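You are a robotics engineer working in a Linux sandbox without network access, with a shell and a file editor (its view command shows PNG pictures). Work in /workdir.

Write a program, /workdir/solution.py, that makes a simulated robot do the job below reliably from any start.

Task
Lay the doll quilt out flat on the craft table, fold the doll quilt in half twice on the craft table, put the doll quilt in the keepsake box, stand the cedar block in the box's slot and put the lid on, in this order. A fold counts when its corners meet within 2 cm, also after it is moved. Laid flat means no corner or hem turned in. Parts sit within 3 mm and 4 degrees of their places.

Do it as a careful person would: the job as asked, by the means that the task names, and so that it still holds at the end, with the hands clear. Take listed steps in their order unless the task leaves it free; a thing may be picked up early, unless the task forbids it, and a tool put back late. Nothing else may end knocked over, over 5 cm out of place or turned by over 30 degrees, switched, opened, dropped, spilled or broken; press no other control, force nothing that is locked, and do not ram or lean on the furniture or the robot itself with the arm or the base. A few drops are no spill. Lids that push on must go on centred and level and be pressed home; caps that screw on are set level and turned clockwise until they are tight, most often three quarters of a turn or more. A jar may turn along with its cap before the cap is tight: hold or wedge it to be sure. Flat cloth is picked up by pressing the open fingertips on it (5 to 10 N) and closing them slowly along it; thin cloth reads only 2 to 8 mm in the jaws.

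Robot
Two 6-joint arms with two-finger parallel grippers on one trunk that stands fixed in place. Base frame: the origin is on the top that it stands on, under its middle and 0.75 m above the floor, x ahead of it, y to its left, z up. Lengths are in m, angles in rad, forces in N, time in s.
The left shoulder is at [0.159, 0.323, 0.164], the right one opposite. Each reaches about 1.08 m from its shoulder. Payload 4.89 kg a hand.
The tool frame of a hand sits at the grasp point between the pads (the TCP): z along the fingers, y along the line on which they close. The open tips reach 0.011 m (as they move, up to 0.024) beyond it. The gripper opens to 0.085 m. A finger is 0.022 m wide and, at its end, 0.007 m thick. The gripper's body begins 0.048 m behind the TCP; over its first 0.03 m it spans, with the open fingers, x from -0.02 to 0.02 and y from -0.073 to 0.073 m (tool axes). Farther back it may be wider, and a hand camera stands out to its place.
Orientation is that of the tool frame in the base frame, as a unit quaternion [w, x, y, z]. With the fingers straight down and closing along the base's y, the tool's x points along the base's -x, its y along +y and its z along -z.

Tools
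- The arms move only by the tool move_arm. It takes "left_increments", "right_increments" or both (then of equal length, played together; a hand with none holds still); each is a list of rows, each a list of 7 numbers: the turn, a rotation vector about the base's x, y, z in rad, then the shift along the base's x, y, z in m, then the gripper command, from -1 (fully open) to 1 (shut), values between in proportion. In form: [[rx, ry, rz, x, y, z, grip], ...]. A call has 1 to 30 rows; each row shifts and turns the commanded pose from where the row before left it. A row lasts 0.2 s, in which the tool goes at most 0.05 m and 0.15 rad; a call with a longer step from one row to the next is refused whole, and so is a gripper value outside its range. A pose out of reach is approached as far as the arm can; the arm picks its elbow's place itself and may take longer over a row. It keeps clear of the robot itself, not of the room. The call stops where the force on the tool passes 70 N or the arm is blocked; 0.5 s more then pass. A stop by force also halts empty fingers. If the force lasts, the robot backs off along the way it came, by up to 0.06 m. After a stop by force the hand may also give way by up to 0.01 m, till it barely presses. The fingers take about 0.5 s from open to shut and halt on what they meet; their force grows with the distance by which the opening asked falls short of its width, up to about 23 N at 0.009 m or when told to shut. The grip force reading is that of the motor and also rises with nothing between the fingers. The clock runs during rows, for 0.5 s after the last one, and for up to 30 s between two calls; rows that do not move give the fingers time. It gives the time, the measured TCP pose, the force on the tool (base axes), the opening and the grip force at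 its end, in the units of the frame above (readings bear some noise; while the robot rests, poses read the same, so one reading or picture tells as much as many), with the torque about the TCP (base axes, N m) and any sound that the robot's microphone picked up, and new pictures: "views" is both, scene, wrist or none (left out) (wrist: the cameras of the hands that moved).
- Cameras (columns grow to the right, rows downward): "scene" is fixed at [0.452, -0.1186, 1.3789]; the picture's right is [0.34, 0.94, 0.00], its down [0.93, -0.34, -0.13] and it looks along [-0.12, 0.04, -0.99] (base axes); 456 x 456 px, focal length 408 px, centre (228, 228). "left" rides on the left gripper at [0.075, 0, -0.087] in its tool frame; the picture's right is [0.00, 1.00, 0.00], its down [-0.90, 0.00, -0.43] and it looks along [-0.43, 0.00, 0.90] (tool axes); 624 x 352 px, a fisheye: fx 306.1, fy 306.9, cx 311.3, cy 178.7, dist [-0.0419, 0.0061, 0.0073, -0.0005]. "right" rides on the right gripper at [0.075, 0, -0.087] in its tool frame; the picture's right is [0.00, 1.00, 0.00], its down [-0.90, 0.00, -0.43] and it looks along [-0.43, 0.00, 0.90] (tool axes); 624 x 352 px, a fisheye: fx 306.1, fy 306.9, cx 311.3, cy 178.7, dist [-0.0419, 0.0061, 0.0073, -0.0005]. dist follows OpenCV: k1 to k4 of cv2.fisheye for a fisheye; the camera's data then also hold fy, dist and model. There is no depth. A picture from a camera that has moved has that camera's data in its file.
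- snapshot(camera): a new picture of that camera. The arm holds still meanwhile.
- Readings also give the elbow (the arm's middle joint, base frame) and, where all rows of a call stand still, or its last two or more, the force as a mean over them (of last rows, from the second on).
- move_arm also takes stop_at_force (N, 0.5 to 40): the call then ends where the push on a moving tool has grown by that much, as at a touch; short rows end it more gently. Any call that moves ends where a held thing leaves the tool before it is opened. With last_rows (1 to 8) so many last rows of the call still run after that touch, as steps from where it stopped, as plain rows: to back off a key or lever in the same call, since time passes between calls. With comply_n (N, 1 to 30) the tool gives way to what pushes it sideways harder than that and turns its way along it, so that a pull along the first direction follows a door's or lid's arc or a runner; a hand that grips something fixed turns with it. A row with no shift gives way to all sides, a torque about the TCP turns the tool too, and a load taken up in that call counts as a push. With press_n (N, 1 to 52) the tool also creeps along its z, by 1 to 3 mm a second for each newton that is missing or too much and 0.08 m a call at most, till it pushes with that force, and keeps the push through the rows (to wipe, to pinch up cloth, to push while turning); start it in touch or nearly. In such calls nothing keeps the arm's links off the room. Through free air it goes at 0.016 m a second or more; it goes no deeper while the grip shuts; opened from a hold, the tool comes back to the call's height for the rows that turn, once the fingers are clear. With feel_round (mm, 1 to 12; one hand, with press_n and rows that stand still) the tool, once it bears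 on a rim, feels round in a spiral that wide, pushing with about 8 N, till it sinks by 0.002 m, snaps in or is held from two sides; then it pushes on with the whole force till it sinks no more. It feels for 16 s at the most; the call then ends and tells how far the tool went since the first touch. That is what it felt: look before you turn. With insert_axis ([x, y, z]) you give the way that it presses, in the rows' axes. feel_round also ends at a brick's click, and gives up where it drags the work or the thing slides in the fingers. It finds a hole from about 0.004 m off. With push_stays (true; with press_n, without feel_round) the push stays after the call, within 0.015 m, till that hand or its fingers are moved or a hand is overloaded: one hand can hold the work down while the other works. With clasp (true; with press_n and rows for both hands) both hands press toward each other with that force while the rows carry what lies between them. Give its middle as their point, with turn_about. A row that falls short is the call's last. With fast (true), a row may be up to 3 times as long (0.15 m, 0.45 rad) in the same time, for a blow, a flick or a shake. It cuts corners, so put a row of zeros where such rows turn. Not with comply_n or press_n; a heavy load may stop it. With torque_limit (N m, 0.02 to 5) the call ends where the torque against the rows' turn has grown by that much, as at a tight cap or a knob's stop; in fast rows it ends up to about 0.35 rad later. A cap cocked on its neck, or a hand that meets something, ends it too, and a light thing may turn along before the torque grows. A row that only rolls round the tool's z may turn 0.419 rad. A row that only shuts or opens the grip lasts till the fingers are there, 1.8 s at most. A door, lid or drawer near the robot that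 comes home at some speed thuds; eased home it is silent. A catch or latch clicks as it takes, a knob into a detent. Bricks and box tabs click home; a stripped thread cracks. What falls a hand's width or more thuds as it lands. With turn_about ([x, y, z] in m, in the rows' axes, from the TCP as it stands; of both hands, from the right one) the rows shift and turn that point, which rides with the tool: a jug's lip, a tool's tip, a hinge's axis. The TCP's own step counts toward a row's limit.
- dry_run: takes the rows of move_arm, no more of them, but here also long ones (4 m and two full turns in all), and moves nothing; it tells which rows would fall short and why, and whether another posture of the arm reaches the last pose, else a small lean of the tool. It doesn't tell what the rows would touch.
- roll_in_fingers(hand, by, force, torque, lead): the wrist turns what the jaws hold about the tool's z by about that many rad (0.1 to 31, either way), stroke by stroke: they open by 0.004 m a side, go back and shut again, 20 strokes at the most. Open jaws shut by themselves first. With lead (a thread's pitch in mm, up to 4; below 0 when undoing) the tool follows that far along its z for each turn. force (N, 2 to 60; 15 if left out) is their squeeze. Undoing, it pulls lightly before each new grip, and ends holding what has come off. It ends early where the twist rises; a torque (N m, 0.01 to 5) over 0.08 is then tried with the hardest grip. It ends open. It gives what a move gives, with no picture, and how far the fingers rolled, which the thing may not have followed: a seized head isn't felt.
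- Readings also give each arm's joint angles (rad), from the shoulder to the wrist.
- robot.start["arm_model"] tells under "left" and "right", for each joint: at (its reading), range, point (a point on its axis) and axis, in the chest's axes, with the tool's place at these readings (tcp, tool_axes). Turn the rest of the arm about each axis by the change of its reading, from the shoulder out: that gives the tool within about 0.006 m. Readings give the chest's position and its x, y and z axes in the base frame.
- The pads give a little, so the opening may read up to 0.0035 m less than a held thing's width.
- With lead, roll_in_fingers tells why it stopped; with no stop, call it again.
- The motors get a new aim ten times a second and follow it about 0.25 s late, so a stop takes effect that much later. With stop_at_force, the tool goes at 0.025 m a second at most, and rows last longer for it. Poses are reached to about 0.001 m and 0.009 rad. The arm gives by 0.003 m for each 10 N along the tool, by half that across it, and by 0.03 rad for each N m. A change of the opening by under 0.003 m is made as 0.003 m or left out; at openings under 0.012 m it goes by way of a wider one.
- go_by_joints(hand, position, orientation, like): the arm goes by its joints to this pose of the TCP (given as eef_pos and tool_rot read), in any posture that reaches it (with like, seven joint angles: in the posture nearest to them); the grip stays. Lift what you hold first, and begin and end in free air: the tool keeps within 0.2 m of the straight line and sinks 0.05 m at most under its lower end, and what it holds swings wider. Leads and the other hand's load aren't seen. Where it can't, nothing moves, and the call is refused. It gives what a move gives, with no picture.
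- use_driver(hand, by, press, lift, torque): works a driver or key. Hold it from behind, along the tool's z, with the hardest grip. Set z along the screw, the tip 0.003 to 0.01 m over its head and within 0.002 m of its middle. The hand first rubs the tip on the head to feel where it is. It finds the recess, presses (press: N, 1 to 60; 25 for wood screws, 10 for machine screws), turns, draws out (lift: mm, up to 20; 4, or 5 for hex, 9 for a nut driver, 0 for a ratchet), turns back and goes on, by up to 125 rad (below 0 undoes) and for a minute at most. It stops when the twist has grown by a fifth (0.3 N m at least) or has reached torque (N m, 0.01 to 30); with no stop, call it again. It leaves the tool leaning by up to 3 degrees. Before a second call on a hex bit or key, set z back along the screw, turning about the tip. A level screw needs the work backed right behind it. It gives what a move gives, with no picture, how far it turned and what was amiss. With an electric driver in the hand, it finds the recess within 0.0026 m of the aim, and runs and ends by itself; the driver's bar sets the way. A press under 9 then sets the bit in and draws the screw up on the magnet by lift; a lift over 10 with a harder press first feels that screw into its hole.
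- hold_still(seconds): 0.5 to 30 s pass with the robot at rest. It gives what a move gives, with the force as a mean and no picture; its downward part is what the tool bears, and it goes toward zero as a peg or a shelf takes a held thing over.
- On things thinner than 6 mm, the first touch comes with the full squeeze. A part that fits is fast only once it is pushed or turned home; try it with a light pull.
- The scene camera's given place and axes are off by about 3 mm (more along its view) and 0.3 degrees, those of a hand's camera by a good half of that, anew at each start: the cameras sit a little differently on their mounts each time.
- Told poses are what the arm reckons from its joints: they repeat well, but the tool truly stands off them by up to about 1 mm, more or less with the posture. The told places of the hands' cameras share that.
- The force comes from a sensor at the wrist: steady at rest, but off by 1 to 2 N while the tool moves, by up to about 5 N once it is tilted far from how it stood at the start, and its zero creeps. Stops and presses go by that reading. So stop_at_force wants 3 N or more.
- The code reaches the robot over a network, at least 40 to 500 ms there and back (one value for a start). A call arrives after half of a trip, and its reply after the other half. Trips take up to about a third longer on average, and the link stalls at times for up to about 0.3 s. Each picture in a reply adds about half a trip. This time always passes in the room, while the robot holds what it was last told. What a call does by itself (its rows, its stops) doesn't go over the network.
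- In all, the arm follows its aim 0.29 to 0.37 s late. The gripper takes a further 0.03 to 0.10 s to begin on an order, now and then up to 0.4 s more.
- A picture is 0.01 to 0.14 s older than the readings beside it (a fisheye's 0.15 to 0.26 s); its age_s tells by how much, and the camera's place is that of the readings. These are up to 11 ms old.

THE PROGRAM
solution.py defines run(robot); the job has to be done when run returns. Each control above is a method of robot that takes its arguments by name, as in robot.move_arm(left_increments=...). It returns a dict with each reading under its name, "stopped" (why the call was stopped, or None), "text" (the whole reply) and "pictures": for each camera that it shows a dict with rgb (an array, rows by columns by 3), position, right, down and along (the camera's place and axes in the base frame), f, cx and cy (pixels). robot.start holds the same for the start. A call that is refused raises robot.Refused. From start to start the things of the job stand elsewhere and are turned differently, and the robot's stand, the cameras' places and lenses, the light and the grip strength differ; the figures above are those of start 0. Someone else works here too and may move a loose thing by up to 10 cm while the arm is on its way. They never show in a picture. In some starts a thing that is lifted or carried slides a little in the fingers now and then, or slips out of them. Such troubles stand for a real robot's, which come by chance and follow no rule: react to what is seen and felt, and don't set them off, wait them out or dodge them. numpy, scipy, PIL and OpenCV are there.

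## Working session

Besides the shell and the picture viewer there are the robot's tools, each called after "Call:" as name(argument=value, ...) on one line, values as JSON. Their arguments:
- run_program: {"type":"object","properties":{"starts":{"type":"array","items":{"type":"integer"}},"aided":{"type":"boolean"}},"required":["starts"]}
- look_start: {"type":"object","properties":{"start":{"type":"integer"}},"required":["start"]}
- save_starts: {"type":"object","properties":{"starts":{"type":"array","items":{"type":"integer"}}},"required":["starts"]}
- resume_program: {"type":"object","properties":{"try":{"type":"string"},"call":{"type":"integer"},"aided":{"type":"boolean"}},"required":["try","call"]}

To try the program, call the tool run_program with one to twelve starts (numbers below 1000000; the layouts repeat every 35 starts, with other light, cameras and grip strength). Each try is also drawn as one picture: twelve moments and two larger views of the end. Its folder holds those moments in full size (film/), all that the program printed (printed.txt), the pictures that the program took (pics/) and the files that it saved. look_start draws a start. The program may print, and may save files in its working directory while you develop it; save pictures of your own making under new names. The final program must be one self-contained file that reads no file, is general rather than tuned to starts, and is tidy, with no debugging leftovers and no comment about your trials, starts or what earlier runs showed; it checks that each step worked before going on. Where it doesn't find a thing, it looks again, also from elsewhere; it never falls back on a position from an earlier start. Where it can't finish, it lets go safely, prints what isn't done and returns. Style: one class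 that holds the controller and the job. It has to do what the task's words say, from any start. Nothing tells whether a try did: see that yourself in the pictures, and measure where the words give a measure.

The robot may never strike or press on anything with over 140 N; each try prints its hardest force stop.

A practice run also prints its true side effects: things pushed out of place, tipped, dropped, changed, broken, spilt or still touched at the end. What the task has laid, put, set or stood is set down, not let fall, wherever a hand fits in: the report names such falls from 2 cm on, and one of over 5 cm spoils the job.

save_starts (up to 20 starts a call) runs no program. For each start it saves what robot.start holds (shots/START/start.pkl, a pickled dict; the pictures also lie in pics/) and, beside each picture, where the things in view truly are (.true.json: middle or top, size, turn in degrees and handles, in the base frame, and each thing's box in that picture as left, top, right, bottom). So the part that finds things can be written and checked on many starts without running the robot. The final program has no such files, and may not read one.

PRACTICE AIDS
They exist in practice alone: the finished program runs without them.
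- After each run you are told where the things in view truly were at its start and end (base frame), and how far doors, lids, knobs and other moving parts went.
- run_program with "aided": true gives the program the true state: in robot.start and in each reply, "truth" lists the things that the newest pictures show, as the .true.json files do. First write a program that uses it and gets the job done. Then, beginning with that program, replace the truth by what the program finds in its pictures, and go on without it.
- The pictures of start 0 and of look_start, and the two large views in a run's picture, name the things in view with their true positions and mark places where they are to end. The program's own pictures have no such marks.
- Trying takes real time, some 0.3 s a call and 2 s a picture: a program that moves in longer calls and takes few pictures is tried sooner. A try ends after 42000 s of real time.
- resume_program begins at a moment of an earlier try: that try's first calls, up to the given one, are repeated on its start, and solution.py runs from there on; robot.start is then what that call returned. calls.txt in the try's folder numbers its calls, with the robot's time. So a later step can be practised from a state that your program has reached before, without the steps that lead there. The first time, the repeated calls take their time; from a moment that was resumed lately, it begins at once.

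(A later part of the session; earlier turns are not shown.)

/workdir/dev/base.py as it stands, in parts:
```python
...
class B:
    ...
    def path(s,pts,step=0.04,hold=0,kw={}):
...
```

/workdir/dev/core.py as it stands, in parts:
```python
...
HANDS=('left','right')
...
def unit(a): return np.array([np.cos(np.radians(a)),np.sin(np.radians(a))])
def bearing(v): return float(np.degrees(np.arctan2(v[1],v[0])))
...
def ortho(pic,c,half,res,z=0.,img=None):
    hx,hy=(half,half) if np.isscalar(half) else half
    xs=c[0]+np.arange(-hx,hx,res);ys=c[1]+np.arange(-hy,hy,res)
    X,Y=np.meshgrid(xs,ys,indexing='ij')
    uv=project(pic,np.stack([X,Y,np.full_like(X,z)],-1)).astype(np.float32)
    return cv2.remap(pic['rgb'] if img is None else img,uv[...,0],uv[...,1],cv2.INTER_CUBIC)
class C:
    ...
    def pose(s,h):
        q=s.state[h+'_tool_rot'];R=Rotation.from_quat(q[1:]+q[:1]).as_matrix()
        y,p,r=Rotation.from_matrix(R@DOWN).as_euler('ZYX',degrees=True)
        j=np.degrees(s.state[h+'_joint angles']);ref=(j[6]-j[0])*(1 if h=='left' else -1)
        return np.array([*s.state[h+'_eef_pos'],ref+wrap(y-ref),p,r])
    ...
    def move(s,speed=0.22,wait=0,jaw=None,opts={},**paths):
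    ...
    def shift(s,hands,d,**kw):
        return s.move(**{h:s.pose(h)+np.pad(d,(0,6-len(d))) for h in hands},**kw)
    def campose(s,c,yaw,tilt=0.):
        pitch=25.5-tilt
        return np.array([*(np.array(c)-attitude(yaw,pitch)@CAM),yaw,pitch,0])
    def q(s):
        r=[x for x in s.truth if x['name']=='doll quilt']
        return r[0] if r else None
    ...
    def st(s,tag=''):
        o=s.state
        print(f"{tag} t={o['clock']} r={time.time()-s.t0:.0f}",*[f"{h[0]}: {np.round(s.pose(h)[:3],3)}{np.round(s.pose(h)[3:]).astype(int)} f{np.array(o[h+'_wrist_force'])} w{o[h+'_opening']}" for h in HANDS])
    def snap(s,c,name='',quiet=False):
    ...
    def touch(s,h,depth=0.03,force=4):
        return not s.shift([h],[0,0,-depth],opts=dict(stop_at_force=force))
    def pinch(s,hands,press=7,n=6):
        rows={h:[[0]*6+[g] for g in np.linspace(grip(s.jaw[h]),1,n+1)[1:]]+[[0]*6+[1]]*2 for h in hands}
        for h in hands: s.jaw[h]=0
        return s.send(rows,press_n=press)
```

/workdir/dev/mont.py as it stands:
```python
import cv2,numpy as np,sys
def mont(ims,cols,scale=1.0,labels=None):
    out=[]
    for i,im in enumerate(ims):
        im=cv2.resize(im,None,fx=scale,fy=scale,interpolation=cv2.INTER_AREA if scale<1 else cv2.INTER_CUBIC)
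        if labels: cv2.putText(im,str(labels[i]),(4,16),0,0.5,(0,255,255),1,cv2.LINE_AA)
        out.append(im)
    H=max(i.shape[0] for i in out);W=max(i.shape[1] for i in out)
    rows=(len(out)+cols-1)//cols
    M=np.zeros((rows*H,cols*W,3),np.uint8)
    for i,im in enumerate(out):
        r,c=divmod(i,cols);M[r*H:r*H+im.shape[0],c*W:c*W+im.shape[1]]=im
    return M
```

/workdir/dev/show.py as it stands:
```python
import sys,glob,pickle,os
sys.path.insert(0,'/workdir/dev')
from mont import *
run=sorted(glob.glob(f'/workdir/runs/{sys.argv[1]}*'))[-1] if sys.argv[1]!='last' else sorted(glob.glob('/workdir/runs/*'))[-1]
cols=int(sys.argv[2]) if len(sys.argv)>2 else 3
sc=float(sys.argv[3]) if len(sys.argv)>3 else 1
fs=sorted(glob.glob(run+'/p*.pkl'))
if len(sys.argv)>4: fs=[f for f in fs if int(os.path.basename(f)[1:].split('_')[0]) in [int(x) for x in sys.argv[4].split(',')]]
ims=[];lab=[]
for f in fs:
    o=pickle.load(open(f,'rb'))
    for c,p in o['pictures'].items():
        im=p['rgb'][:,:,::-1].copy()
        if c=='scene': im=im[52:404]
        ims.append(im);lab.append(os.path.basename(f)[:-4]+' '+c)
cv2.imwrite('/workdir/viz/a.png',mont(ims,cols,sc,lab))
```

View /workdir/viz/a.png

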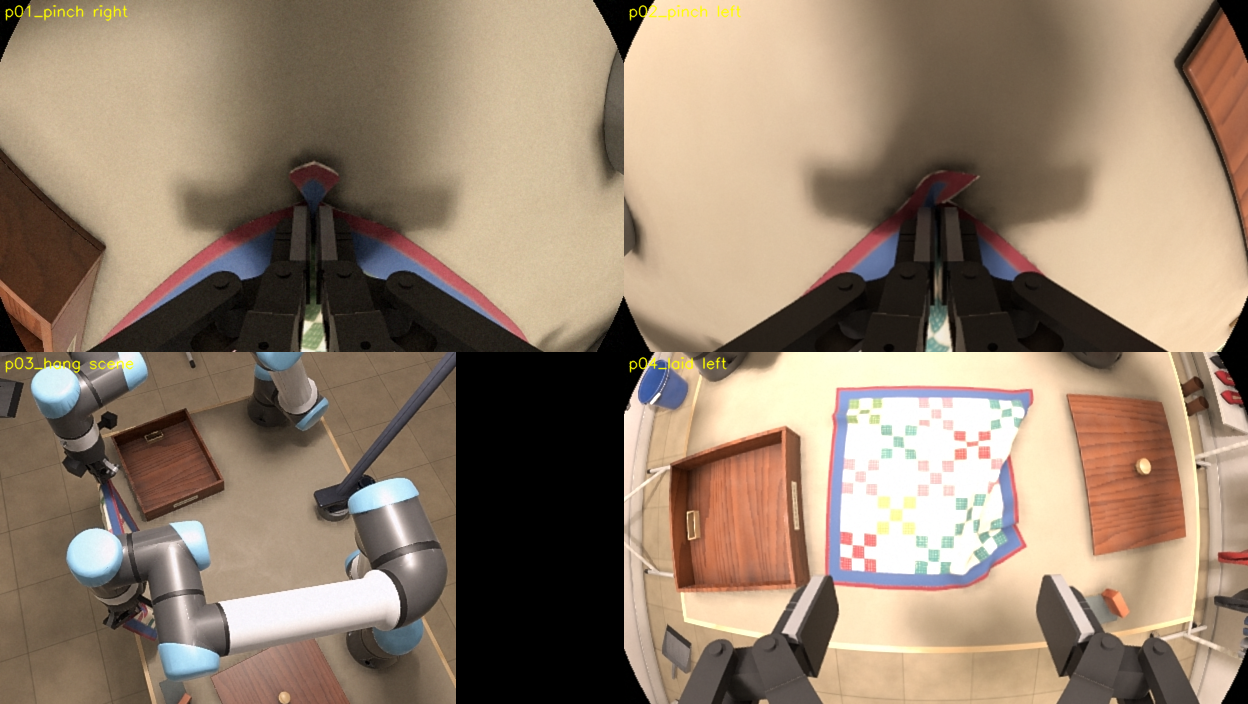

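```bash
cd /workdir
cat > dev/exp.py <<'EOF'
from core import *
def pair(c,phi,w,z,yaws,roll=0):
    n=unit(phi+90); n=n if n[1]>0 else -n
    return dict(left=[*(c+n*w),z,*yaws[0]],right=[*(c-n*w),z,*yaws[1]])
def cat(*ps): return {h:[p[h] for p in ps] for h in HANDS}
def grab(b,h,p,yaw,w=0.045,n=6,roll=0,snap=True,z=0.045):
    for k in range(3):
        b.move(**{h:[*p,z,yaw,0,roll]},jaw=w,speed=0.15)
        b.touch(h,0.04)
        z0=b.pose(h)[2];f=b.state[h+'_wrist_force']
        b.pinch([h],n=n)
        print(h,'touch',round(z0,4),f,'->',round(b.pose(h)[2],4),b.state[h+'_wrist_force'],b.state[h+'_opening'],b.state['clock'])
        if snap: b.snap(h,'pinch',True)
        if b.state[h+'_opening']>0.0008:
            b.shift([h],[0,0,0.003]);return True
        b.shift([h],[0,0,0.02])
def corners(b): return np.array(b.q()['own_corners'])[:,:2]
def nrm(v): return v/np.linalg.norm(v)
EOF
cat > solution.py <<'EOF'
import sys;sys.path.insert(0,'/workdir/dev')
from exp import *
def run(robot):
    b=C(robot)
    b.snap('left','s')
    c=corners(b)
    goal=c[0]+c[2]-c[3]
    p=c[1]+0.035*unit(-120)
    b.move(left=[*p,0.1,60],jaw=0.045)
    grab(b,'left',p,60)
    g=goal+0.032*unit(-135)
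    b.move(left=[[*p,0.05,55],[*g,0.045,45],[*g,0.028,45]],speed=0.1)
    b.shift(['left'],[0,0,0],jaw=0.045,wait=2)
    b.shift(['left'],[0,0,0.1])
    b.move(left=b.campose([0.45,0.08,0.5],0),jaw=0.085)
    b.snap('left','pulled');b.st()
EOF
```

```text
(no output)
```

```bash
cd /workdir && tail -3 runs/015_start31/calls.txt
```

```text
29 62.0 s move_arm
30 64.8 s move_arm
31 65.0 s snapshot
```

Call:
resume_program(try="015_start31", call=30, aided=true)

```text
start 31: the program ran to its end; ended at 85 s after 12 calls; force stops 0; side effects: none; picture: runs/016_start31/film.png
truly, at the start (base frame, m): doll quilt middle [0.408, 0.044, 0.021], its own corners [[0.422, 0.023, 0.001], [0.496, 0.139, 0.018], [0.42, 0.165, 0.001], [0.329, -0.071, 0.002]], 26% lying open; craft table top [0.29, 0.1, 0.0], turned 90.0 degrees; keepsake box top [0.452, -0.285, 0.006], turned -174.0 degrees; keepsake box middle [0.454, -0.303, 0.032], turned -174.0 degrees; cedar block middle [0.608, 0.41, 0.03], turned 37.0 degrees; keepsake box lid middle [0.354, 0.48, 0.022], turned -83.0 degrees; cedar block board middle [0.624, 0.384, 0.004], turned 94.0 degrees
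truly, at the end (base frame, m): doll quilt middle [0.42, 0.091, 0.004], its own corners [[0.596, -0.091, 0.001], [0.577, 0.251, 0.017], [0.262, 0.286, 0.001], [0.22, -0.083, 0.001]], 90% lying open; craft table top [0.29, 0.1, 0.0], turned 90.0 degrees; keepsake box top [0.452, -0.285, 0.006], turned -174.0 degrees; keepsake box middle [0.454, -0.303, 0.032], turned -174.0 degrees; cedar block middle [0.608, 0.41, 0.03], turned 37.0 degrees; keepsake box lid middle [0.354, 0.48, 0.022], turned -83.0 degrees
1 s left [[0.57, -0.109, 0.001], [0.504, 0.237, 0.002], [0.215, 0.261, 0.005], [0.212, -0.104, 0.001]] 0.82 0.031 {}
left touch 0.0235 [-0.4, 0.2, 2.3] -> 0.0273 [0.5, -1.0, 6.1] 0.0027 75.3
3 pulled left [[0.596, -0.091, 0.001], [0.577, 0.251, 0.017], [0.262, 0.286, 0.001], [0.22, -0.083, 0.001]] 0.9 0.029 {}
 t=84.6 r=50 l: [0.48 0.08 0.39][ 0 26  0] f[ 1.2 -0.7 -1.6] w0.0853 r: [ 0.35  -0.351  0.3  ][45  0  0] f[-0.2 -0.2 -0.2] w0.0853
```

```bash
cd /workdir && python dev/show.py last 2 1; tail -2 runs/016*/calls.txt
```

```text
41 84.6 s move_arm
42 84.7 s snapshot
```

View /workdir/viz/a.png

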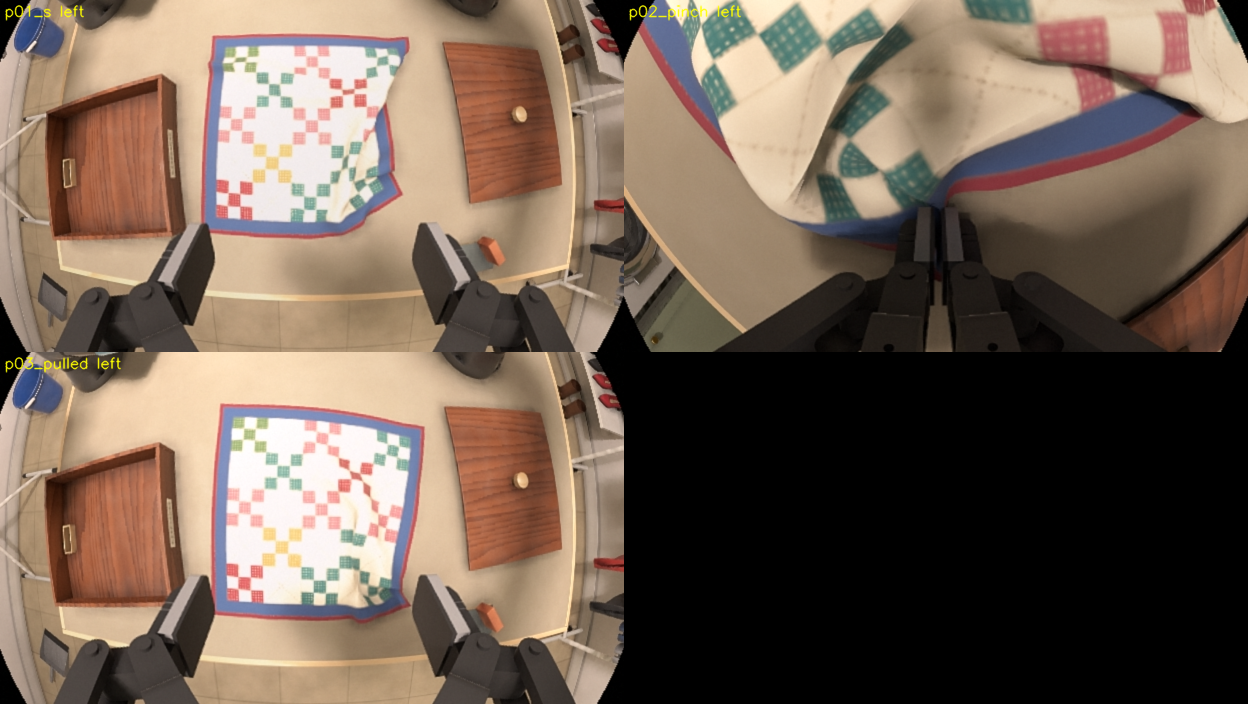

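```bash
cd /workdir
cat > solution.py <<'EOF'
import sys;sys.path.insert(0,'/workdir/dev')
from exp import *
def run(robot):
    b=C(robot)
    b.move(left=b.campose([0.52,0.2,0.22],0),jaw=0.085)
    b.snap('left','close')
    b.move(left=b.campose([0.50,0.12,0.2],-90,25),jaw=0.085)
    b.snap('left','close')
    c=corners(b)
    pl=c[1]+0.035*unit(-135);pr=c[0]+0.035*unit(135)
    b.move(left=[*pl,0.1,45],right=[*pr,0.1,-45],jaw=0.045)
    grab(b,'right',pr,-45,snap=False);grab(b,'left',pl,45,snap=False)
    y=0.08;w=np.linalg.norm(pl-pr)/2;Y=[[45],[-45]]
    P=lambda x,z:pair(np.array([x,y]),0,w,z,Y)
    b.move(**cat(P(0.5,0.2),P(0.3,0.43)));b.st()
    for k in range(12):
        w+=0.002
        b.move(**P(0.3,0.43),wait=3);b.st()
        if b.state['left_wrist_force'][1]-b.state['right_wrist_force'][1]<-12: break
    b.snap('left','hang')
    w-=0.003
    b.move(**cat(P(0.2,0.39),P(0.27,0.33),P(0.53,0.04),P(0.55,0.03)),speed=0.15);b.st()
    b.shift(HANDS,[0,0,0],jaw=0.05,wait=2)
    b.shift(HANDS,[0,0,0.1])
    b.move(left=b.campose([0.45,y,0.5],0),right=[0.35,-0.35,0.3,45],jaw=0.085)
    b.snap('left','laid');b.st()
EOF
```

```text
(no output)
```

Call:
resume_program(try="016_start31", call=41, aided=true)

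```text
start 31: the program ran to its end; ended at 140 s after 24 calls; force stops 0; side effects: none; picture: runs/017_start31/film.png
truly, at the start (base frame, m): doll quilt middle [0.408, 0.044, 0.021], its own corners [[0.422, 0.023, 0.001], [0.496, 0.139, 0.018], [0.42, 0.165, 0.001], [0.329, -0.071, 0.002]], 26% lying open; craft table top [0.29, 0.1, 0.0], turned 90.0 degrees; keepsake box top [0.452, -0.285, 0.006], turned -174.0 degrees; keepsake box middle [0.454, -0.303, 0.032], turned -174.0 degrees; cedar block middle [0.608, 0.41, 0.03], turned 37.0 degrees; keepsake box lid middle [0.354, 0.48, 0.022], turned -83.0 degrees; cedar block board middle [0.624, 0.384, 0.004], turned 94.0 degrees
truly, at the end (base frame, m): doll quilt middle [0.425, 0.094, 0.006], its own corners [[0.578, -0.099, 0.009], [0.588, 0.256, 0.001], [0.306, 0.265, 0.001], [0.247, -0.062, 0.001]], 75% lying open; craft table top [0.29, 0.1, 0.0], turned 90.0 degrees; keepsake box top [0.452, -0.285, 0.006], turned -174.0 degrees; keepsake box middle [0.454, -0.303, 0.032], turned -174.0 degrees; cedar block middle [0.608, 0.41, 0.03], turned 37.0 degrees; keepsake box lid middle [0.354, 0.48, 0.022], turned -83.0 degrees
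1 close left [[0.596, -0.091, 0.001], [0.577, 0.251, 0.017], [0.262, 0.286, 0.001], [0.22, -0.083, 0.001]] 0.9 0.029 {}
2 close left [[0.596, -0.091, 0.001], [0.577, 0.251, 0.017], [0.262, 0.286, 0.001], [0.22, -0.083, 0.001]] 0.9 0.029 {}
right touch 0.0232 [-0.4, 0.3, 2.3] -> 0.0256 [-0.9, -2.2, 8.4] 0.0024 102.8
left touch 0.0232 [-1.0, 0.1, 1.9] -> 0.0254 [0.2, 0.0, 7.1] 0.0051 114.5
 t=119.6 r=92 l: [0.3   0.227 0.43 ][45  0  0] f[ 0.4 -0.8 -0.2] w0.0032 r: [ 0.3   -0.067  0.43 ][-45   0   0] f[ 0.4  1.8 -1.5] w0.0024
 t=121.2 r=98 l: [0.3   0.229 0.43 ][45  0  0] f[-0.1 -1.9 -0.3] w0.0032 r: [ 0.3   -0.068  0.43 ][-45   0   0] f[ 0.1  1.7 -1.1] w0.0024
 t=122.8 r=105 l: [0.3  0.23 0.43][45  0  0] f[-0.2 -2.6  0.1] w0.0035 r: [ 0.299 -0.07   0.43 ][-45   0   0] f[ 0.   3.2 -1.3] w0.0024
 t=124.5 r=112 l: [0.3   0.232 0.43 ][45  0  0] f[ 0.  -5.3 -0.9] w0.0035 r: [ 0.301 -0.072  0.43 ][-45   0   0] f[-0.7  5.6 -0.4] w0.0024
 t=126.1 r=118 l: [0.3   0.233 0.43 ][45  0  0] f[-0.5 -7.2 -0.1] w0.0035 r: [ 0.3   -0.073  0.43 ][-45   0   0] f[ 0.7  7.4 -0.2] w0.0024
3 hang left [[0.325, -0.097, 0.419], [0.324, 0.258, 0.425], [0.347, 0.258, 0.138], [0.286, -0.069, 0.082]] 0.19 0.425 {}
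 t=131.6 r=143 l: [0.551 0.232 0.03 ][45  0  0] f[-1.3 -6.4  0.2] w0.0035 r: [ 0.549 -0.073  0.031][-45   0   0] f[-0.2  5.8 -1.1] w0.0024
4 laid left [[0.578, -0.099, 0.009], [0.588, 0.256, 0.001], [0.306, 0.265, 0.001], [0.247, -0.062, 0.001]] 0.75 0.031 {}
 t=139.3 r=158 l: [0.48  0.08  0.389][ 0 26  0] f[ 1.1  0.1 -1.5] w0.0848 r: [ 0.349 -0.35   0.3  ][45  0  0] f[-0.5  0.4 -0.6] w0.0853
```

```bash
cd /workdir && python dev/show.py last 2 1; tail -2 runs/017*/calls.txt
```

```text
64 139.3 s move_arm
65 139.5 s snapshot
```

View /workdir/viz/a.png

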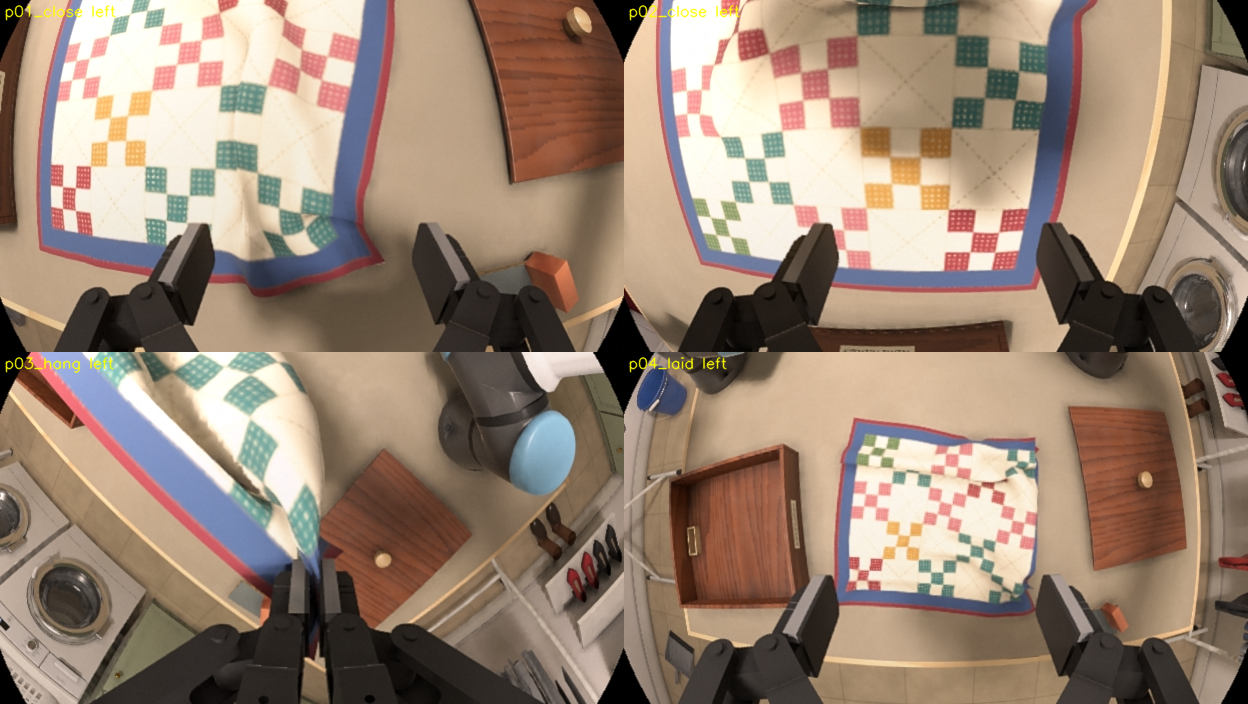

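```bash
cd /workdir && cat > /tmp/o.py <<'EOF'
import sys;sys.path.insert(0,'/workdir/dev')
from core import *
from mont import *
ims=[]
for f in ['runs/016_start31/p01_s.pkl','runs/016_start31/p03_pulled.pkl','runs/017_start31/p01_close.pkl','runs/017_start31/p04_laid.pkl']:
    o=pickle.load(open(f,'rb'));p=o['pictures']['left']
    im=ortho(p,[0.41,0.08],0.25,0.0008,0.002)[:,:,::-1].copy()
    q=[x for x in o['truth'] if x['name']=='doll quilt'][0]
    for c in q['own_corners']: cv2.circle(im,(int((c[1]-0.08+0.25)/0.0008),int((c[0]-0.41+0.25)/0.0008)),4,(0,255,0),1)
    ims.append(im)
cv2.imwrite('viz/a.png',mont(ims,2))
EOF
python /tmp/o.py
```

```text
(no output)
```

View /workdir/viz/a.png

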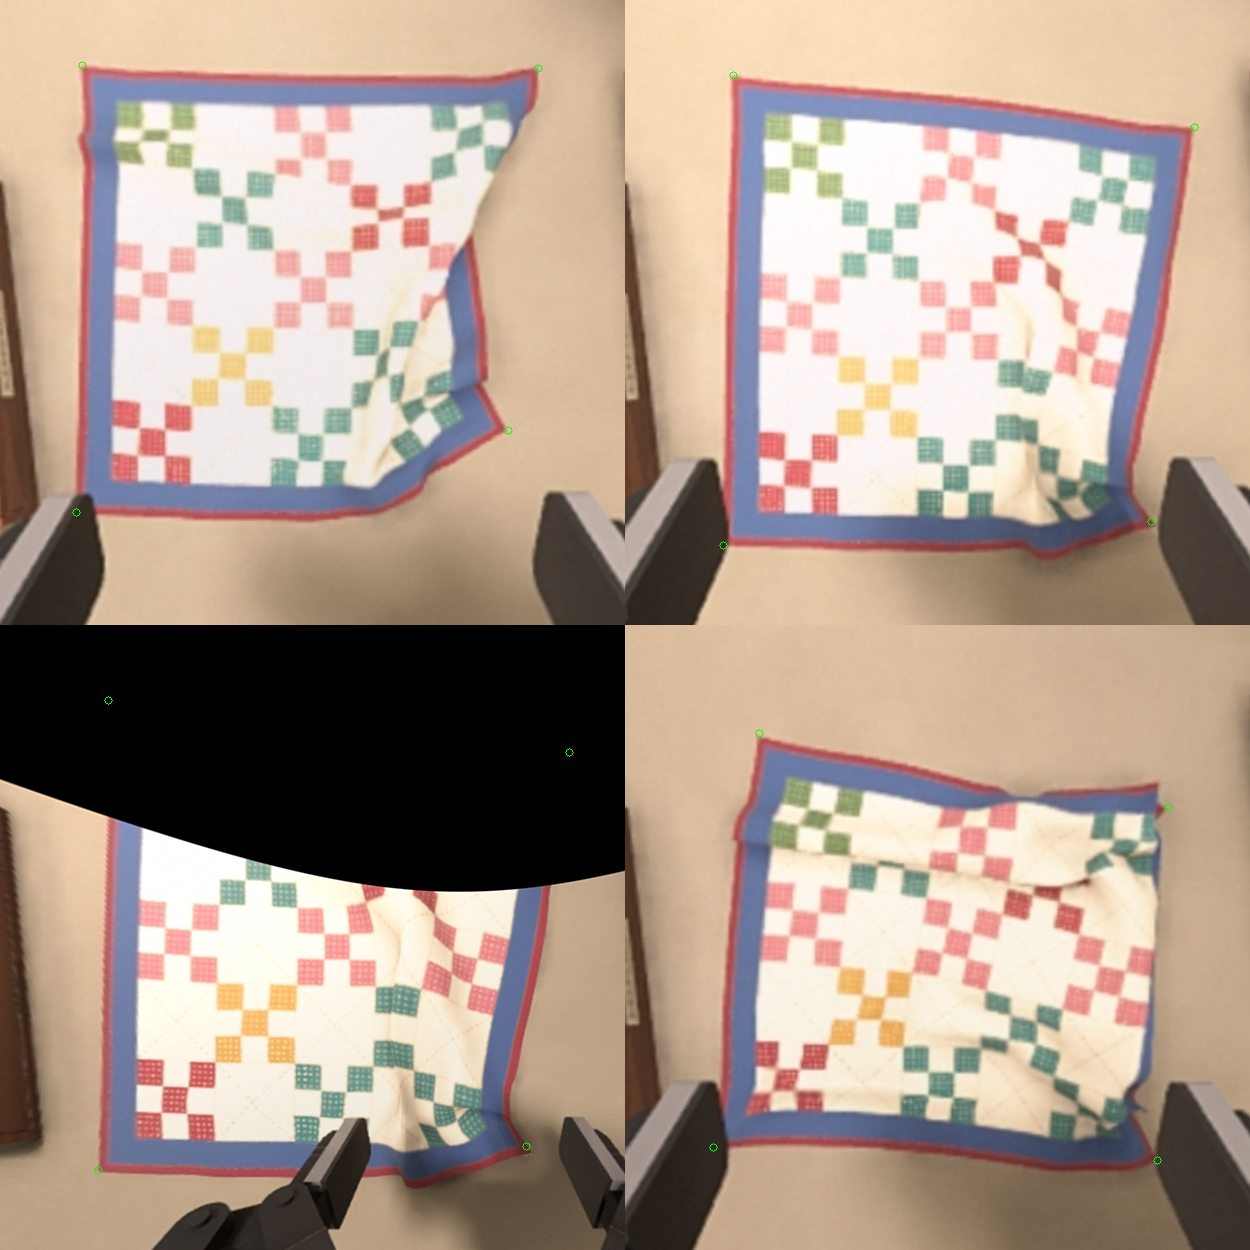

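```bash
cd /workdir
cat > solution.py <<'EOF'
import sys;sys.path.insert(0,'/workdir/dev')
from exp import *
def run(robot):
    b=C(robot)
    b.move(left=b.campose([0.54,0.26,0.16],90,10),jaw=0.085)
    b.snap('left','close')
    b.move(left=b.campose([0.50,0.22,0.16],0,10),jaw=0.085)
    b.snap('left','close')
    c=corners(b)
    pl=c[1]+0.022*unit(-145);pr=c[2]+0.035*unit(-50)
    b.move(left=[*pl,0.1,35],right=[*pr,0.1,130],jaw=0.032)
    grab(b,'right',pr,130,snap=False);grab(b,'left',pl,35,w=0.032)
    u=nrm(pl-pr)
    b.shift(HANDS,[0,0,0.02])
    for k in range(4):
        b.move(left=b.pose('left')+[*(u*0.03),0,0,0,0],opts=dict(stop_at_force=4+2*k));b.st()
        b.snap('left','pull')
        if np.linalg.norm(b.state['left_wrist_force'])>9: break
    b.move(left=b.pose('left')+[*(-u*0.006),0,0,0,0])
    b.shift(HANDS,[0,0,-0.02])
    b.shift(HANDS,[0,0,0],jaw=0.04,wait=2)
    b.shift(HANDS,[0,0,0.1])
    b.move(right=[0.35,-0.35,0.3,45],jaw=0.085)
    b.move(left=b.campose([0.45,0.08,0.5],0),jaw=0.085)
    b.snap('left','laid');b.st()
EOF
```

```text
(no output)
```

Call:
resume_program(try="016_start31", call=41, aided=true)

```text
start 31: the program ran to its end; ended at 134 s after 30 calls; force stops 0; side effects: none; picture: runs/018_start31/film.png
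truly, at the start (base frame, m): doll quilt middle [0.408, 0.044, 0.021], its own corners [[0.422, 0.023, 0.001], [0.496, 0.139, 0.018], [0.42, 0.165, 0.001], [0.329, -0.071, 0.002]], 26% lying open; craft table top [0.29, 0.1, 0.0], turned 90.0 degrees; keepsake box top [0.452, -0.285, 0.006], turned -174.0 degrees; keepsake box middle [0.454, -0.303, 0.032], turned -174.0 degrees; cedar block middle [0.608, 0.41, 0.03], turned 37.0 degrees; keepsake box lid middle [0.354, 0.48, 0.022], turned -83.0 degrees; cedar block board middle [0.624, 0.384, 0.004], turned 94.0 degrees
truly, at the end (base frame, m): doll quilt middle [0.444, 0.105, 0.003], its own corners [[0.616, -0.087, 0.001], [0.636, 0.259, 0.004], [0.282, 0.299, 0.001], [0.241, -0.063, 0.001]], 93% lying open; craft table top [0.29, 0.1, 0.0], turned 90.0 degrees; keepsake box top [0.452, -0.285, 0.006], turned -174.0 degrees; keepsake box middle [0.454, -0.303, 0.032], turned -174.0 degrees; cedar block middle [0.608, 0.41, 0.03], turned 37.0 degrees; keepsake box lid middle [0.354, 0.48, 0.022], turned -83.0 degrees
1 close left [[0.596, -0.091, 0.001], [0.577, 0.251, 0.017], [0.262, 0.286, 0.001], [0.22, -0.083, 0.001]] 0.9 0.029 {}
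2 close left [[0.596, -0.091, 0.001], [0.577, 0.251, 0.017], [0.262, 0.286, 0.001], [0.22, -0.083, 0.001]] 0.9 0.029 {}
right touch 0.0232 [-0.1, 0.7, 1.7] -> 0.0254 [-0.7, -0.3, 7.3] 0.0024 102.9
left touch 0.0256 [-0.9, -0.2, 2.4] -> 0.0261 [-2.4, 0.6, 7.8] 0.0019 110.5
 t=114.9 r=61 l: [0.589 0.236 0.046][35  0  0] f[0.1 0.3 0.1] w0.0019 r: [0.285 0.26  0.045][130   0   0] f[-0.6 -0.3 -1.4] w0.0024
4 pull left [[0.6, -0.085, 0.001], [0.606, 0.249, 0.027], [0.261, 0.288, 0.023], [0.224, -0.073, 0.001]] 0.9 0.034 {}
 t=117.1 r=69 l: [0.606 0.235 0.045][35  0  0] f[-3.8 -0.3 -0.1] w0.0019 r: [0.289 0.259 0.046][130   0  -1] f[ 2.8  0.2 -0.5] w0.0024
5 pull left [[0.607, -0.087, 0.001], [0.623, 0.247, 0.026], [0.265, 0.288, 0.023], [0.232, -0.068, 0.001]] 0.89 0.035 {}
 t=119.0 r=76 l: [0.614 0.234 0.045][35  1  0] f[-6.1  0.3  0. ] w0.0019 r: [0.293 0.259 0.046][130   1  -1] f[ 5.5 -0.5 -0.2] w0.0027
6 pull left [[0.611, -0.087, 0.001], [0.63, 0.246, 0.026], [0.27, 0.287, 0.023], [0.236, -0.067, 0.001]] 0.88 0.036 {}
 t=121.0 r=84 l: [0.622 0.233 0.044][35  1  1] f[-6.9  1.1 -0.1] w0.0019 r: [0.3   0.258 0.047][130   2  -2] f[ 6.9 -0.8 -0.6] w0.0027
7 pull left [[0.614, -0.088, 0.001], [0.64, 0.246, 0.025], [0.277, 0.287, 0.023], [0.241, -0.063, 0.001]] 0.88 0.037 {}
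8 laid left [[0.616, -0.087, 0.001], [0.636, 0.259, 0.004], [0.282, 0.299, 0.001], [0.241, -0.063, 0.001]] 0.93 0.022 {}
 t=133.8 r=110 l: [0.479 0.08  0.389][ 0 25  0] f[ 1.4 -0.7 -1.9] w0.0848 r: [ 0.35  -0.349  0.299][45  0  0] f[ 0.2  0.  -1.1] w0.0853
```

```bash
cd /workdir && python dev/show.py last 2 1; tail -2 runs/018*/calls.txt
```

```text
70 133.8 s move_arm
71 134.0 s snapshot
```

View /workdir/viz/a.png

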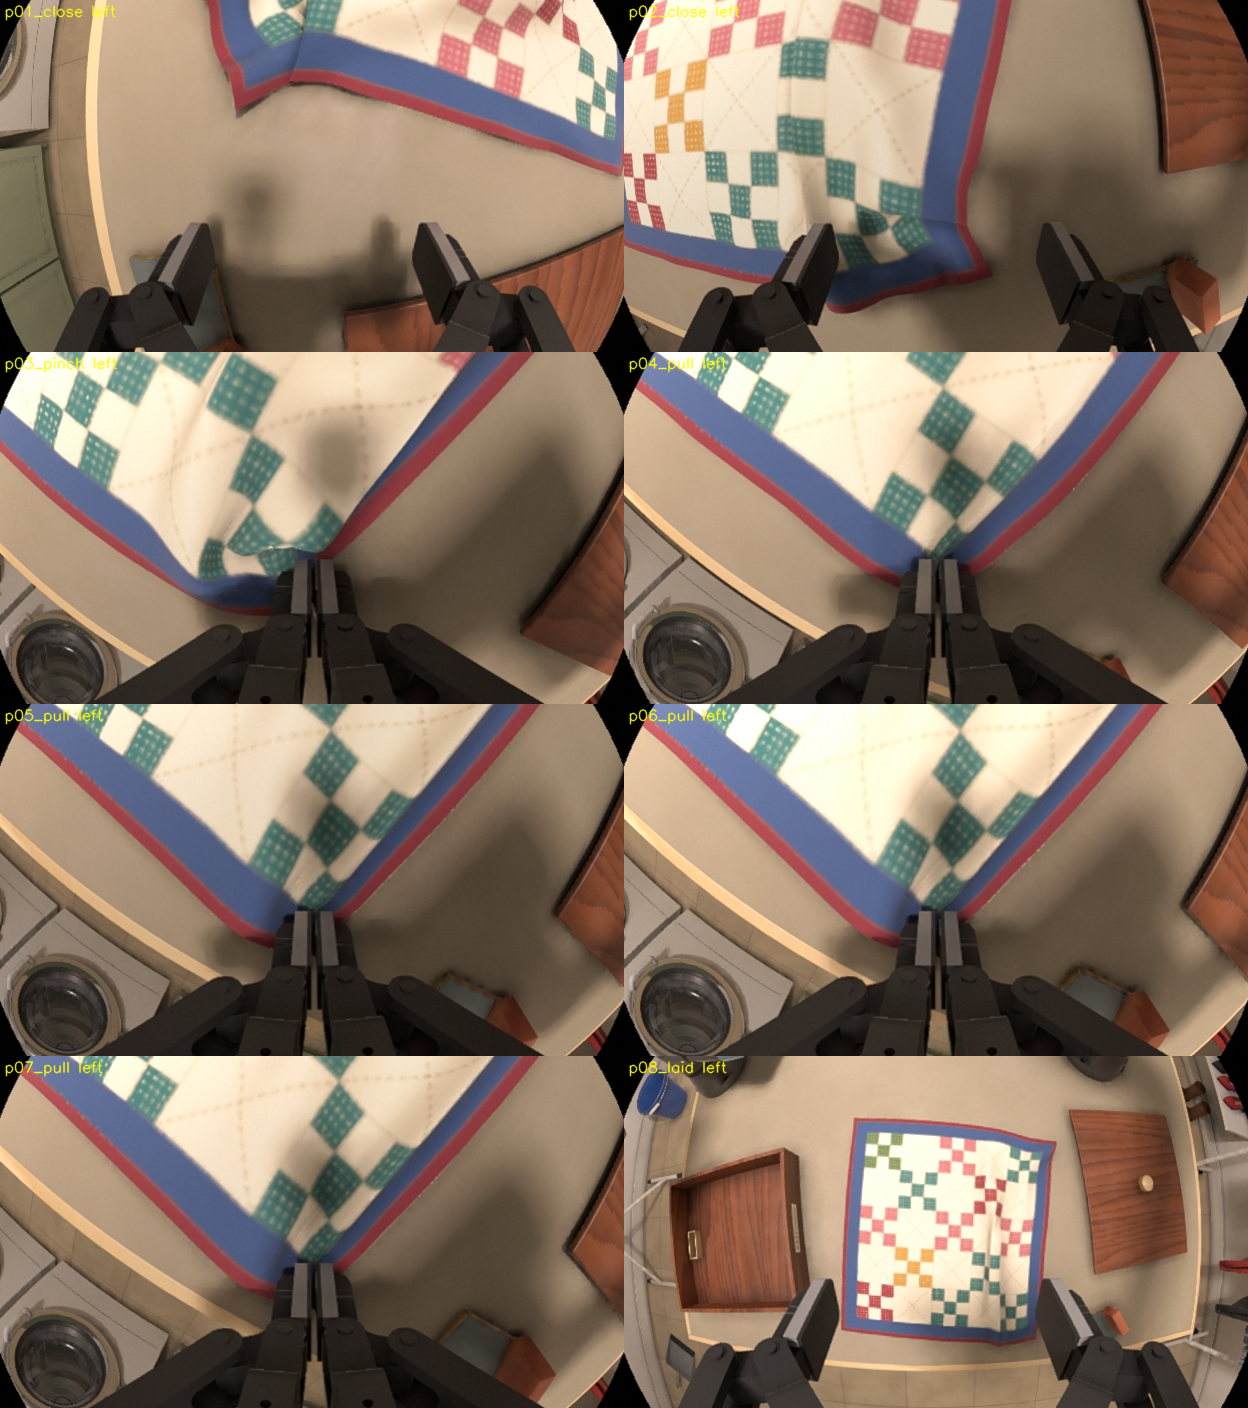

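```bash
cd /workdir
cat > solution.py <<'EOF'
import sys;sys.path.insert(0,'/workdir/dev')
from exp import *
def run(robot):
    b=C(robot);b.snap('left','s')
    c=corners(b)
    ml=(c[1]+c[2])/2;mr=(c[0]+c[3])/2;u=nrm(ml-mr);a=bearing(u)
    pl=ml-u*0.02;pr=mr+u*0.02
    b.move(left=[*pl,0.1,a-180],right=[*pr,0.1,a],jaw=0.04)
    grab(b,'right',pr,a,w=0.04);grab(b,'left',pl,a-180,w=0.04)
    b.shift(HANDS,[0,0,0.03])
    b.move(left=b.pose('left')+[*(u*0.04),0,0,0,0],opts=dict(stop_at_force=3));b.st()
    w=np.linalg.norm((b.pose('left')-b.pose('right'))[:2])/2-0.001
    b.shift(HANDS,[0,0,0.2],speed=0.12);b.st();b.snap('left','hang')
    y=0.09
    def Q(x,z,t): return pair(np.array([x,y]),180,w,z,[[-90,0,-t],[90,0,t]])
    b.move(**Q(0.55,0.25,0));b.snap('left','hang')
    b.move(**cat(Q(0.53,0.215,0),Q(0.45,0.16,10),Q(0.33,0.04,30),Q(0.30,0.03,35)),speed=0.12);b.st()
    b.snap('left','down')
    b.shift(HANDS,[0,0,0],jaw=0.02,wait=2)
    b.shift(HANDS,[-0.04,0,0.04],speed=0.1)
    b.snap('left','up')
    b.shift(HANDS,[0,0,0.1])
    b.move(left=b.campose([0.45,y,0.42],0),right=[0.35,-0.35,0.3,45],jaw=0.085)
    b.snap('left','fold1');b.st()
EOF
```

```text
(no output)
```

Call:
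resume_program(try="018_start31", call=70, aided=true)

```text
start 31: the program ran to its end; ended at 174 s after 26 calls; force stops 0; side effects: none; picture: runs/019_start31/film.png
truly, at the start (base frame, m): doll quilt middle [0.408, 0.044, 0.021], its own corners [[0.422, 0.023, 0.001], [0.496, 0.139, 0.018], [0.42, 0.165, 0.001], [0.329, -0.071, 0.002]], 26% lying open; craft table top [0.29, 0.1, 0.0], turned 90.0 degrees; keepsake box top [0.452, -0.285, 0.006], turned -174.0 degrees; keepsake box middle [0.454, -0.303, 0.032], turned -174.0 degrees; cedar block middle [0.608, 0.41, 0.03], turned 37.0 degrees; keepsake box lid middle [0.354, 0.48, 0.022], turned -83.0 degrees; cedar block board middle [0.624, 0.384, 0.004], turned 94.0 degrees
truly, at the end (base frame, m): doll quilt middle [0.351, 0.086, 0.003], its own corners [[0.445, -0.099, 0.001], [0.441, 0.267, 0.004], [0.43, 0.272, 0.002], [0.428, -0.104, 0.001]], 50% lying open; craft table top [0.29, 0.1, 0.0], turned 90.0 degrees; keepsake box top [0.452, -0.285, 0.006], turned -174.0 degrees; keepsake box middle [0.454, -0.303, 0.032], turned -174.0 degrees; cedar block middle [0.608, 0.41, 0.03], turned 37.0 degrees; keepsake box lid middle [0.354, 0.48, 0.022], turned -83.0 degrees; cedar block board middle [0.624, 0.384, 0.004], turned 94.0 degrees
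1 s left [[0.616, -0.087, 0.001], [0.636, 0.259, 0.004], [0.282, 0.299, 0.001], [0.241, -0.063, 0.001]] 0.93 0.022 {}
right touch 0.0242 [-1.3, -0.1, 1.4] -> 0.0254 [0.5, 0.5, 6.4] 0.0024 143.8
left touch 0.024 [-1.0, 0.8, 2.8] -> 0.0254 [-1.6, 0.8, 7.1] 0.0024 151.2
 t=156.2 r=76 l: [0.46  0.296 0.056][-95   0   0] f[-0.7 -2.2 -0.2] w0.0024 r: [ 0.431 -0.054  0.056][85  0  0] f[ 0.2  1.5 -1.1] w0.0024
 t=158.8 r=92 l: [0.46  0.295 0.256][-95   0   0] f[-0.4 -1.7 -0.6] w0.0024 r: [ 0.431 -0.055  0.256][85  0  0] f[-1.6  1.2 -1.8] w0.0024
4 hang left [[0.423, -0.069, 0.063], [0.47, 0.293, 0.064], [0.469, 0.298, 0.063], [0.42, -0.073, 0.062]] 0.06 0.249 {}
5 hang left [[0.53, -0.1, 0.057], [0.551, 0.265, 0.057], [0.55, 0.27, 0.056], [0.526, -0.104, 0.057]] 0.06 0.242 {}
 t=165.2 r=125 l: [0.3   0.265 0.031][-90   0 -35] f[ 2.2 -1.8 -0.4] w0.0024 r: [ 0.3   -0.085  0.031][90  0 35] f[-0.1  0.6 -1.6] w0.0024
6 down left [[0.444, -0.1, 0.001], [0.438, 0.269, 0.003], [0.428, 0.274, 0.001], [0.427, -0.104, 0.001]] 0.46 0.028 {}
7 up left [[0.445, -0.099, 0.001], [0.441, 0.267, 0.004], [0.43, 0.272, 0.002], [0.428, -0.104, 0.001]] 0.5 0.019 {}
8 fold1 left [[0.445, -0.099, 0.001], [0.441, 0.267, 0.004], [0.43, 0.272, 0.002], [0.428, -0.104, 0.001]] 0.5 0.019 {}
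 t=173.9 r=147 l: [0.481 0.09  0.309][ 0 26  0] f[ 0.9 -0.5 -1.7] w0.0853 r: [ 0.351 -0.351  0.301][45  0  1] f[-0.5  0.8 -0.6] w0.0848
```

```bash
cd /workdir && python dev/show.py last 2 1; tail -2 runs/019*/calls.txt
```

```text
95 173.9 s move_arm
96 174.1 s snapshot
```

View /workdir/viz/a.png

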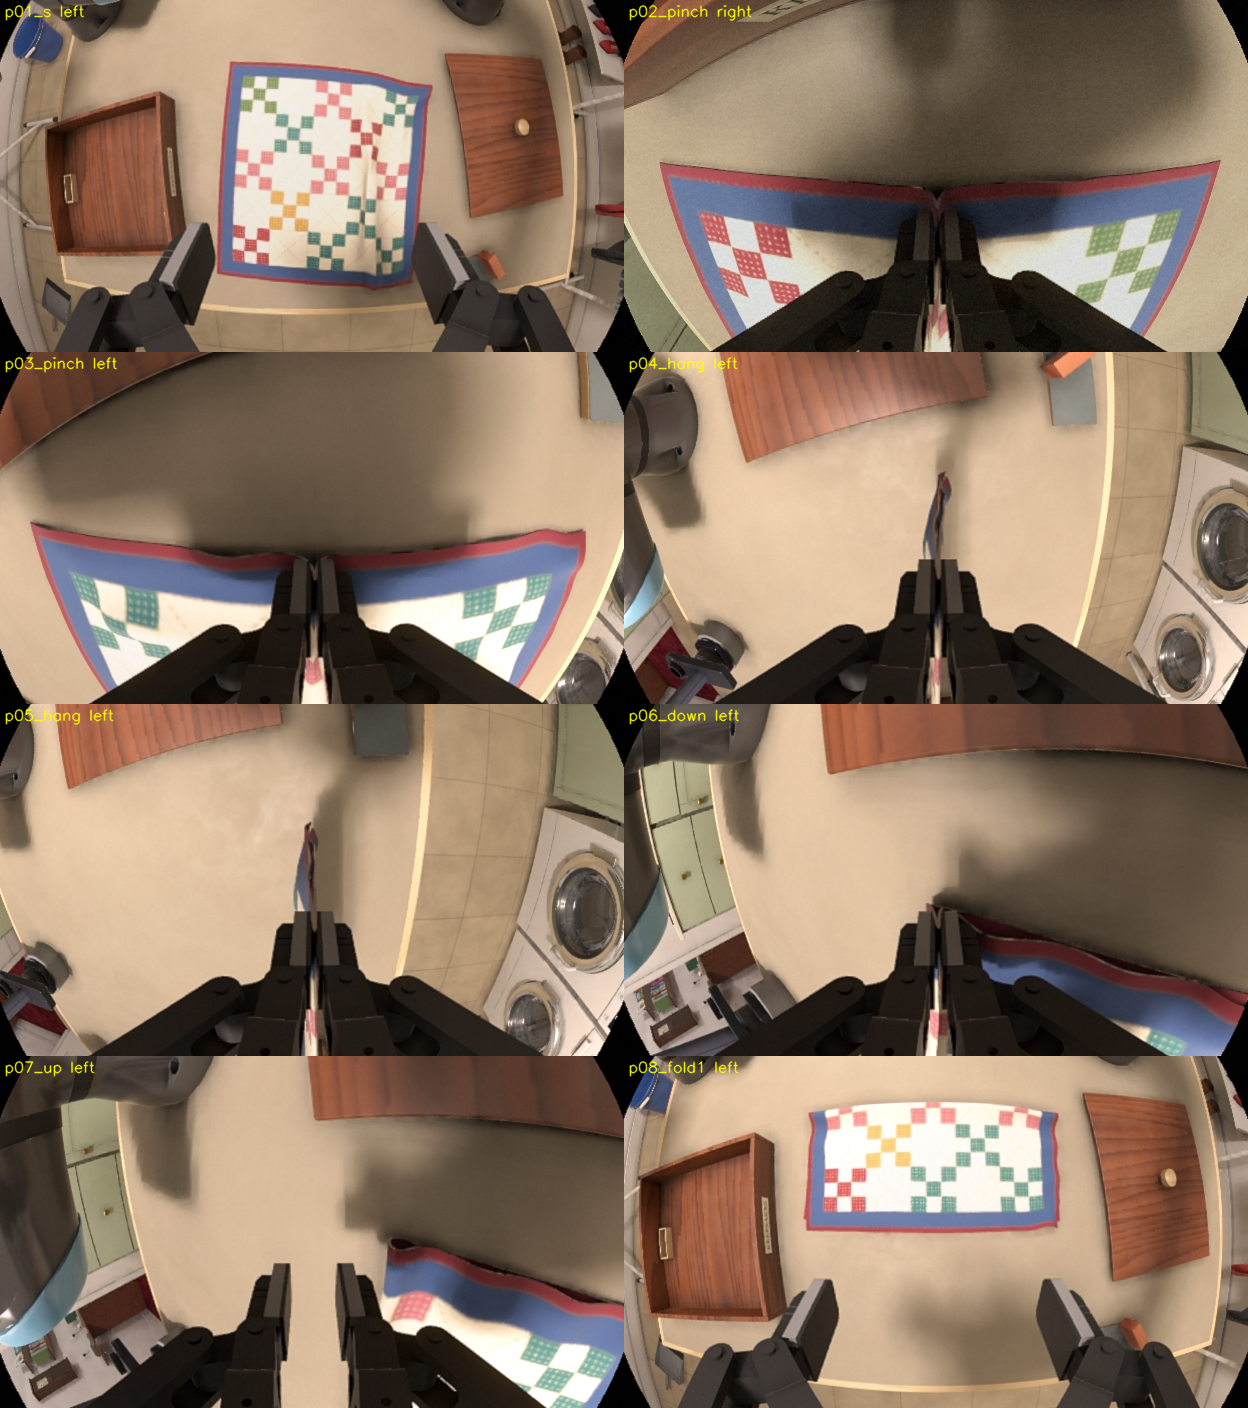

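```bash
cd /workdir
sed -n 71,96p runs/019*/calls.txt | tr '\n' ';'
cat > solution.py <<'EOF'
import sys;sys.path.insert(0,'/workdir/dev')
from exp import *
def run(robot):
    b=C(robot)
    w=np.linalg.norm((b.pose('left')-b.pose('right'))[:2])/2;y=0.09
    def Q(x,z,t): return pair(np.array([x,y]),180,w,z,[[-90,0,-t],[90,0,t]])
    def mis(tag):
        b.snap('left',tag,True);c=np.array(b.q()['own_corners'])
        print(tag,np.round((c[0]-c[3])*1000),np.round((c[1]-c[2])*1000),c[3,0],b.q()['top_z'])
    V={'base':([(0.53,.215,0),(.45,.16,10),(.33,.04,30),(.30,.03,35)],0.12),
       'steep':([(0.55,.21,0),(.53,.18,0),(.40,.03,0)],0.12),
       'drag':([(0.55,.2,0),(.45,.18,0),(.3,.03,30),(.2,.03,30)],0.12),
       'fast':([(0.55,.21,0),(.45,.16,10),(.33,.04,30),(.30,.03,35)],0.24),
       'lean':([(0.55,.23,50),(0.53,.2,50),(.45,.15,50),(.33,.03,50),(.30,.022,50)],0.12),
       'back':([(0.55,.23,-35),(0.53,.21,-35),(.45,.15,-35),(.33,.035,0),(.30,.03,30)],0.12),
       'slow':([(0.53,.215,0),(.45,.16,10),(.33,.04,30),(.30,.03,35)],0.05)}
    for k,(path,sp) in V.items():
        b.move(**cat(*[Q(*p) for p in path]),speed=sp)
        mis(k)
        b.move(**cat(Q(0.45,0.2,0),Q(0.55,0.25,0)),wait=2)
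        mis('  up')
EOF
```

```text
71 134.0 s snapshot;72 137.7 s move_arm;73 139.0 s move_arm;74 141.0 s move_arm;75 143.8 s move_arm;76 144.0 s snapshot;77 145.2 s move_arm;78 146.4 s move_arm;79 148.4 s move_arm;80 151.2 s move_arm;81 151.4 s snapshot;82 152.6 s move_arm;83 153.6 s move_arm;84 156.2 s move_arm;85 158.8 s move_arm;86 159.0 s snapshot;87 160.7 s move_arm;88 160.9 s snapshot;89 165.2 s move_arm;90 165.4 s snapshot;91 167.2 s move_arm;92 168.6 s move_arm;93 168.8 s snapshot;94 170.3 s move_arm;95 173.9 s move_arm;96 174.1 s snapshot;
```

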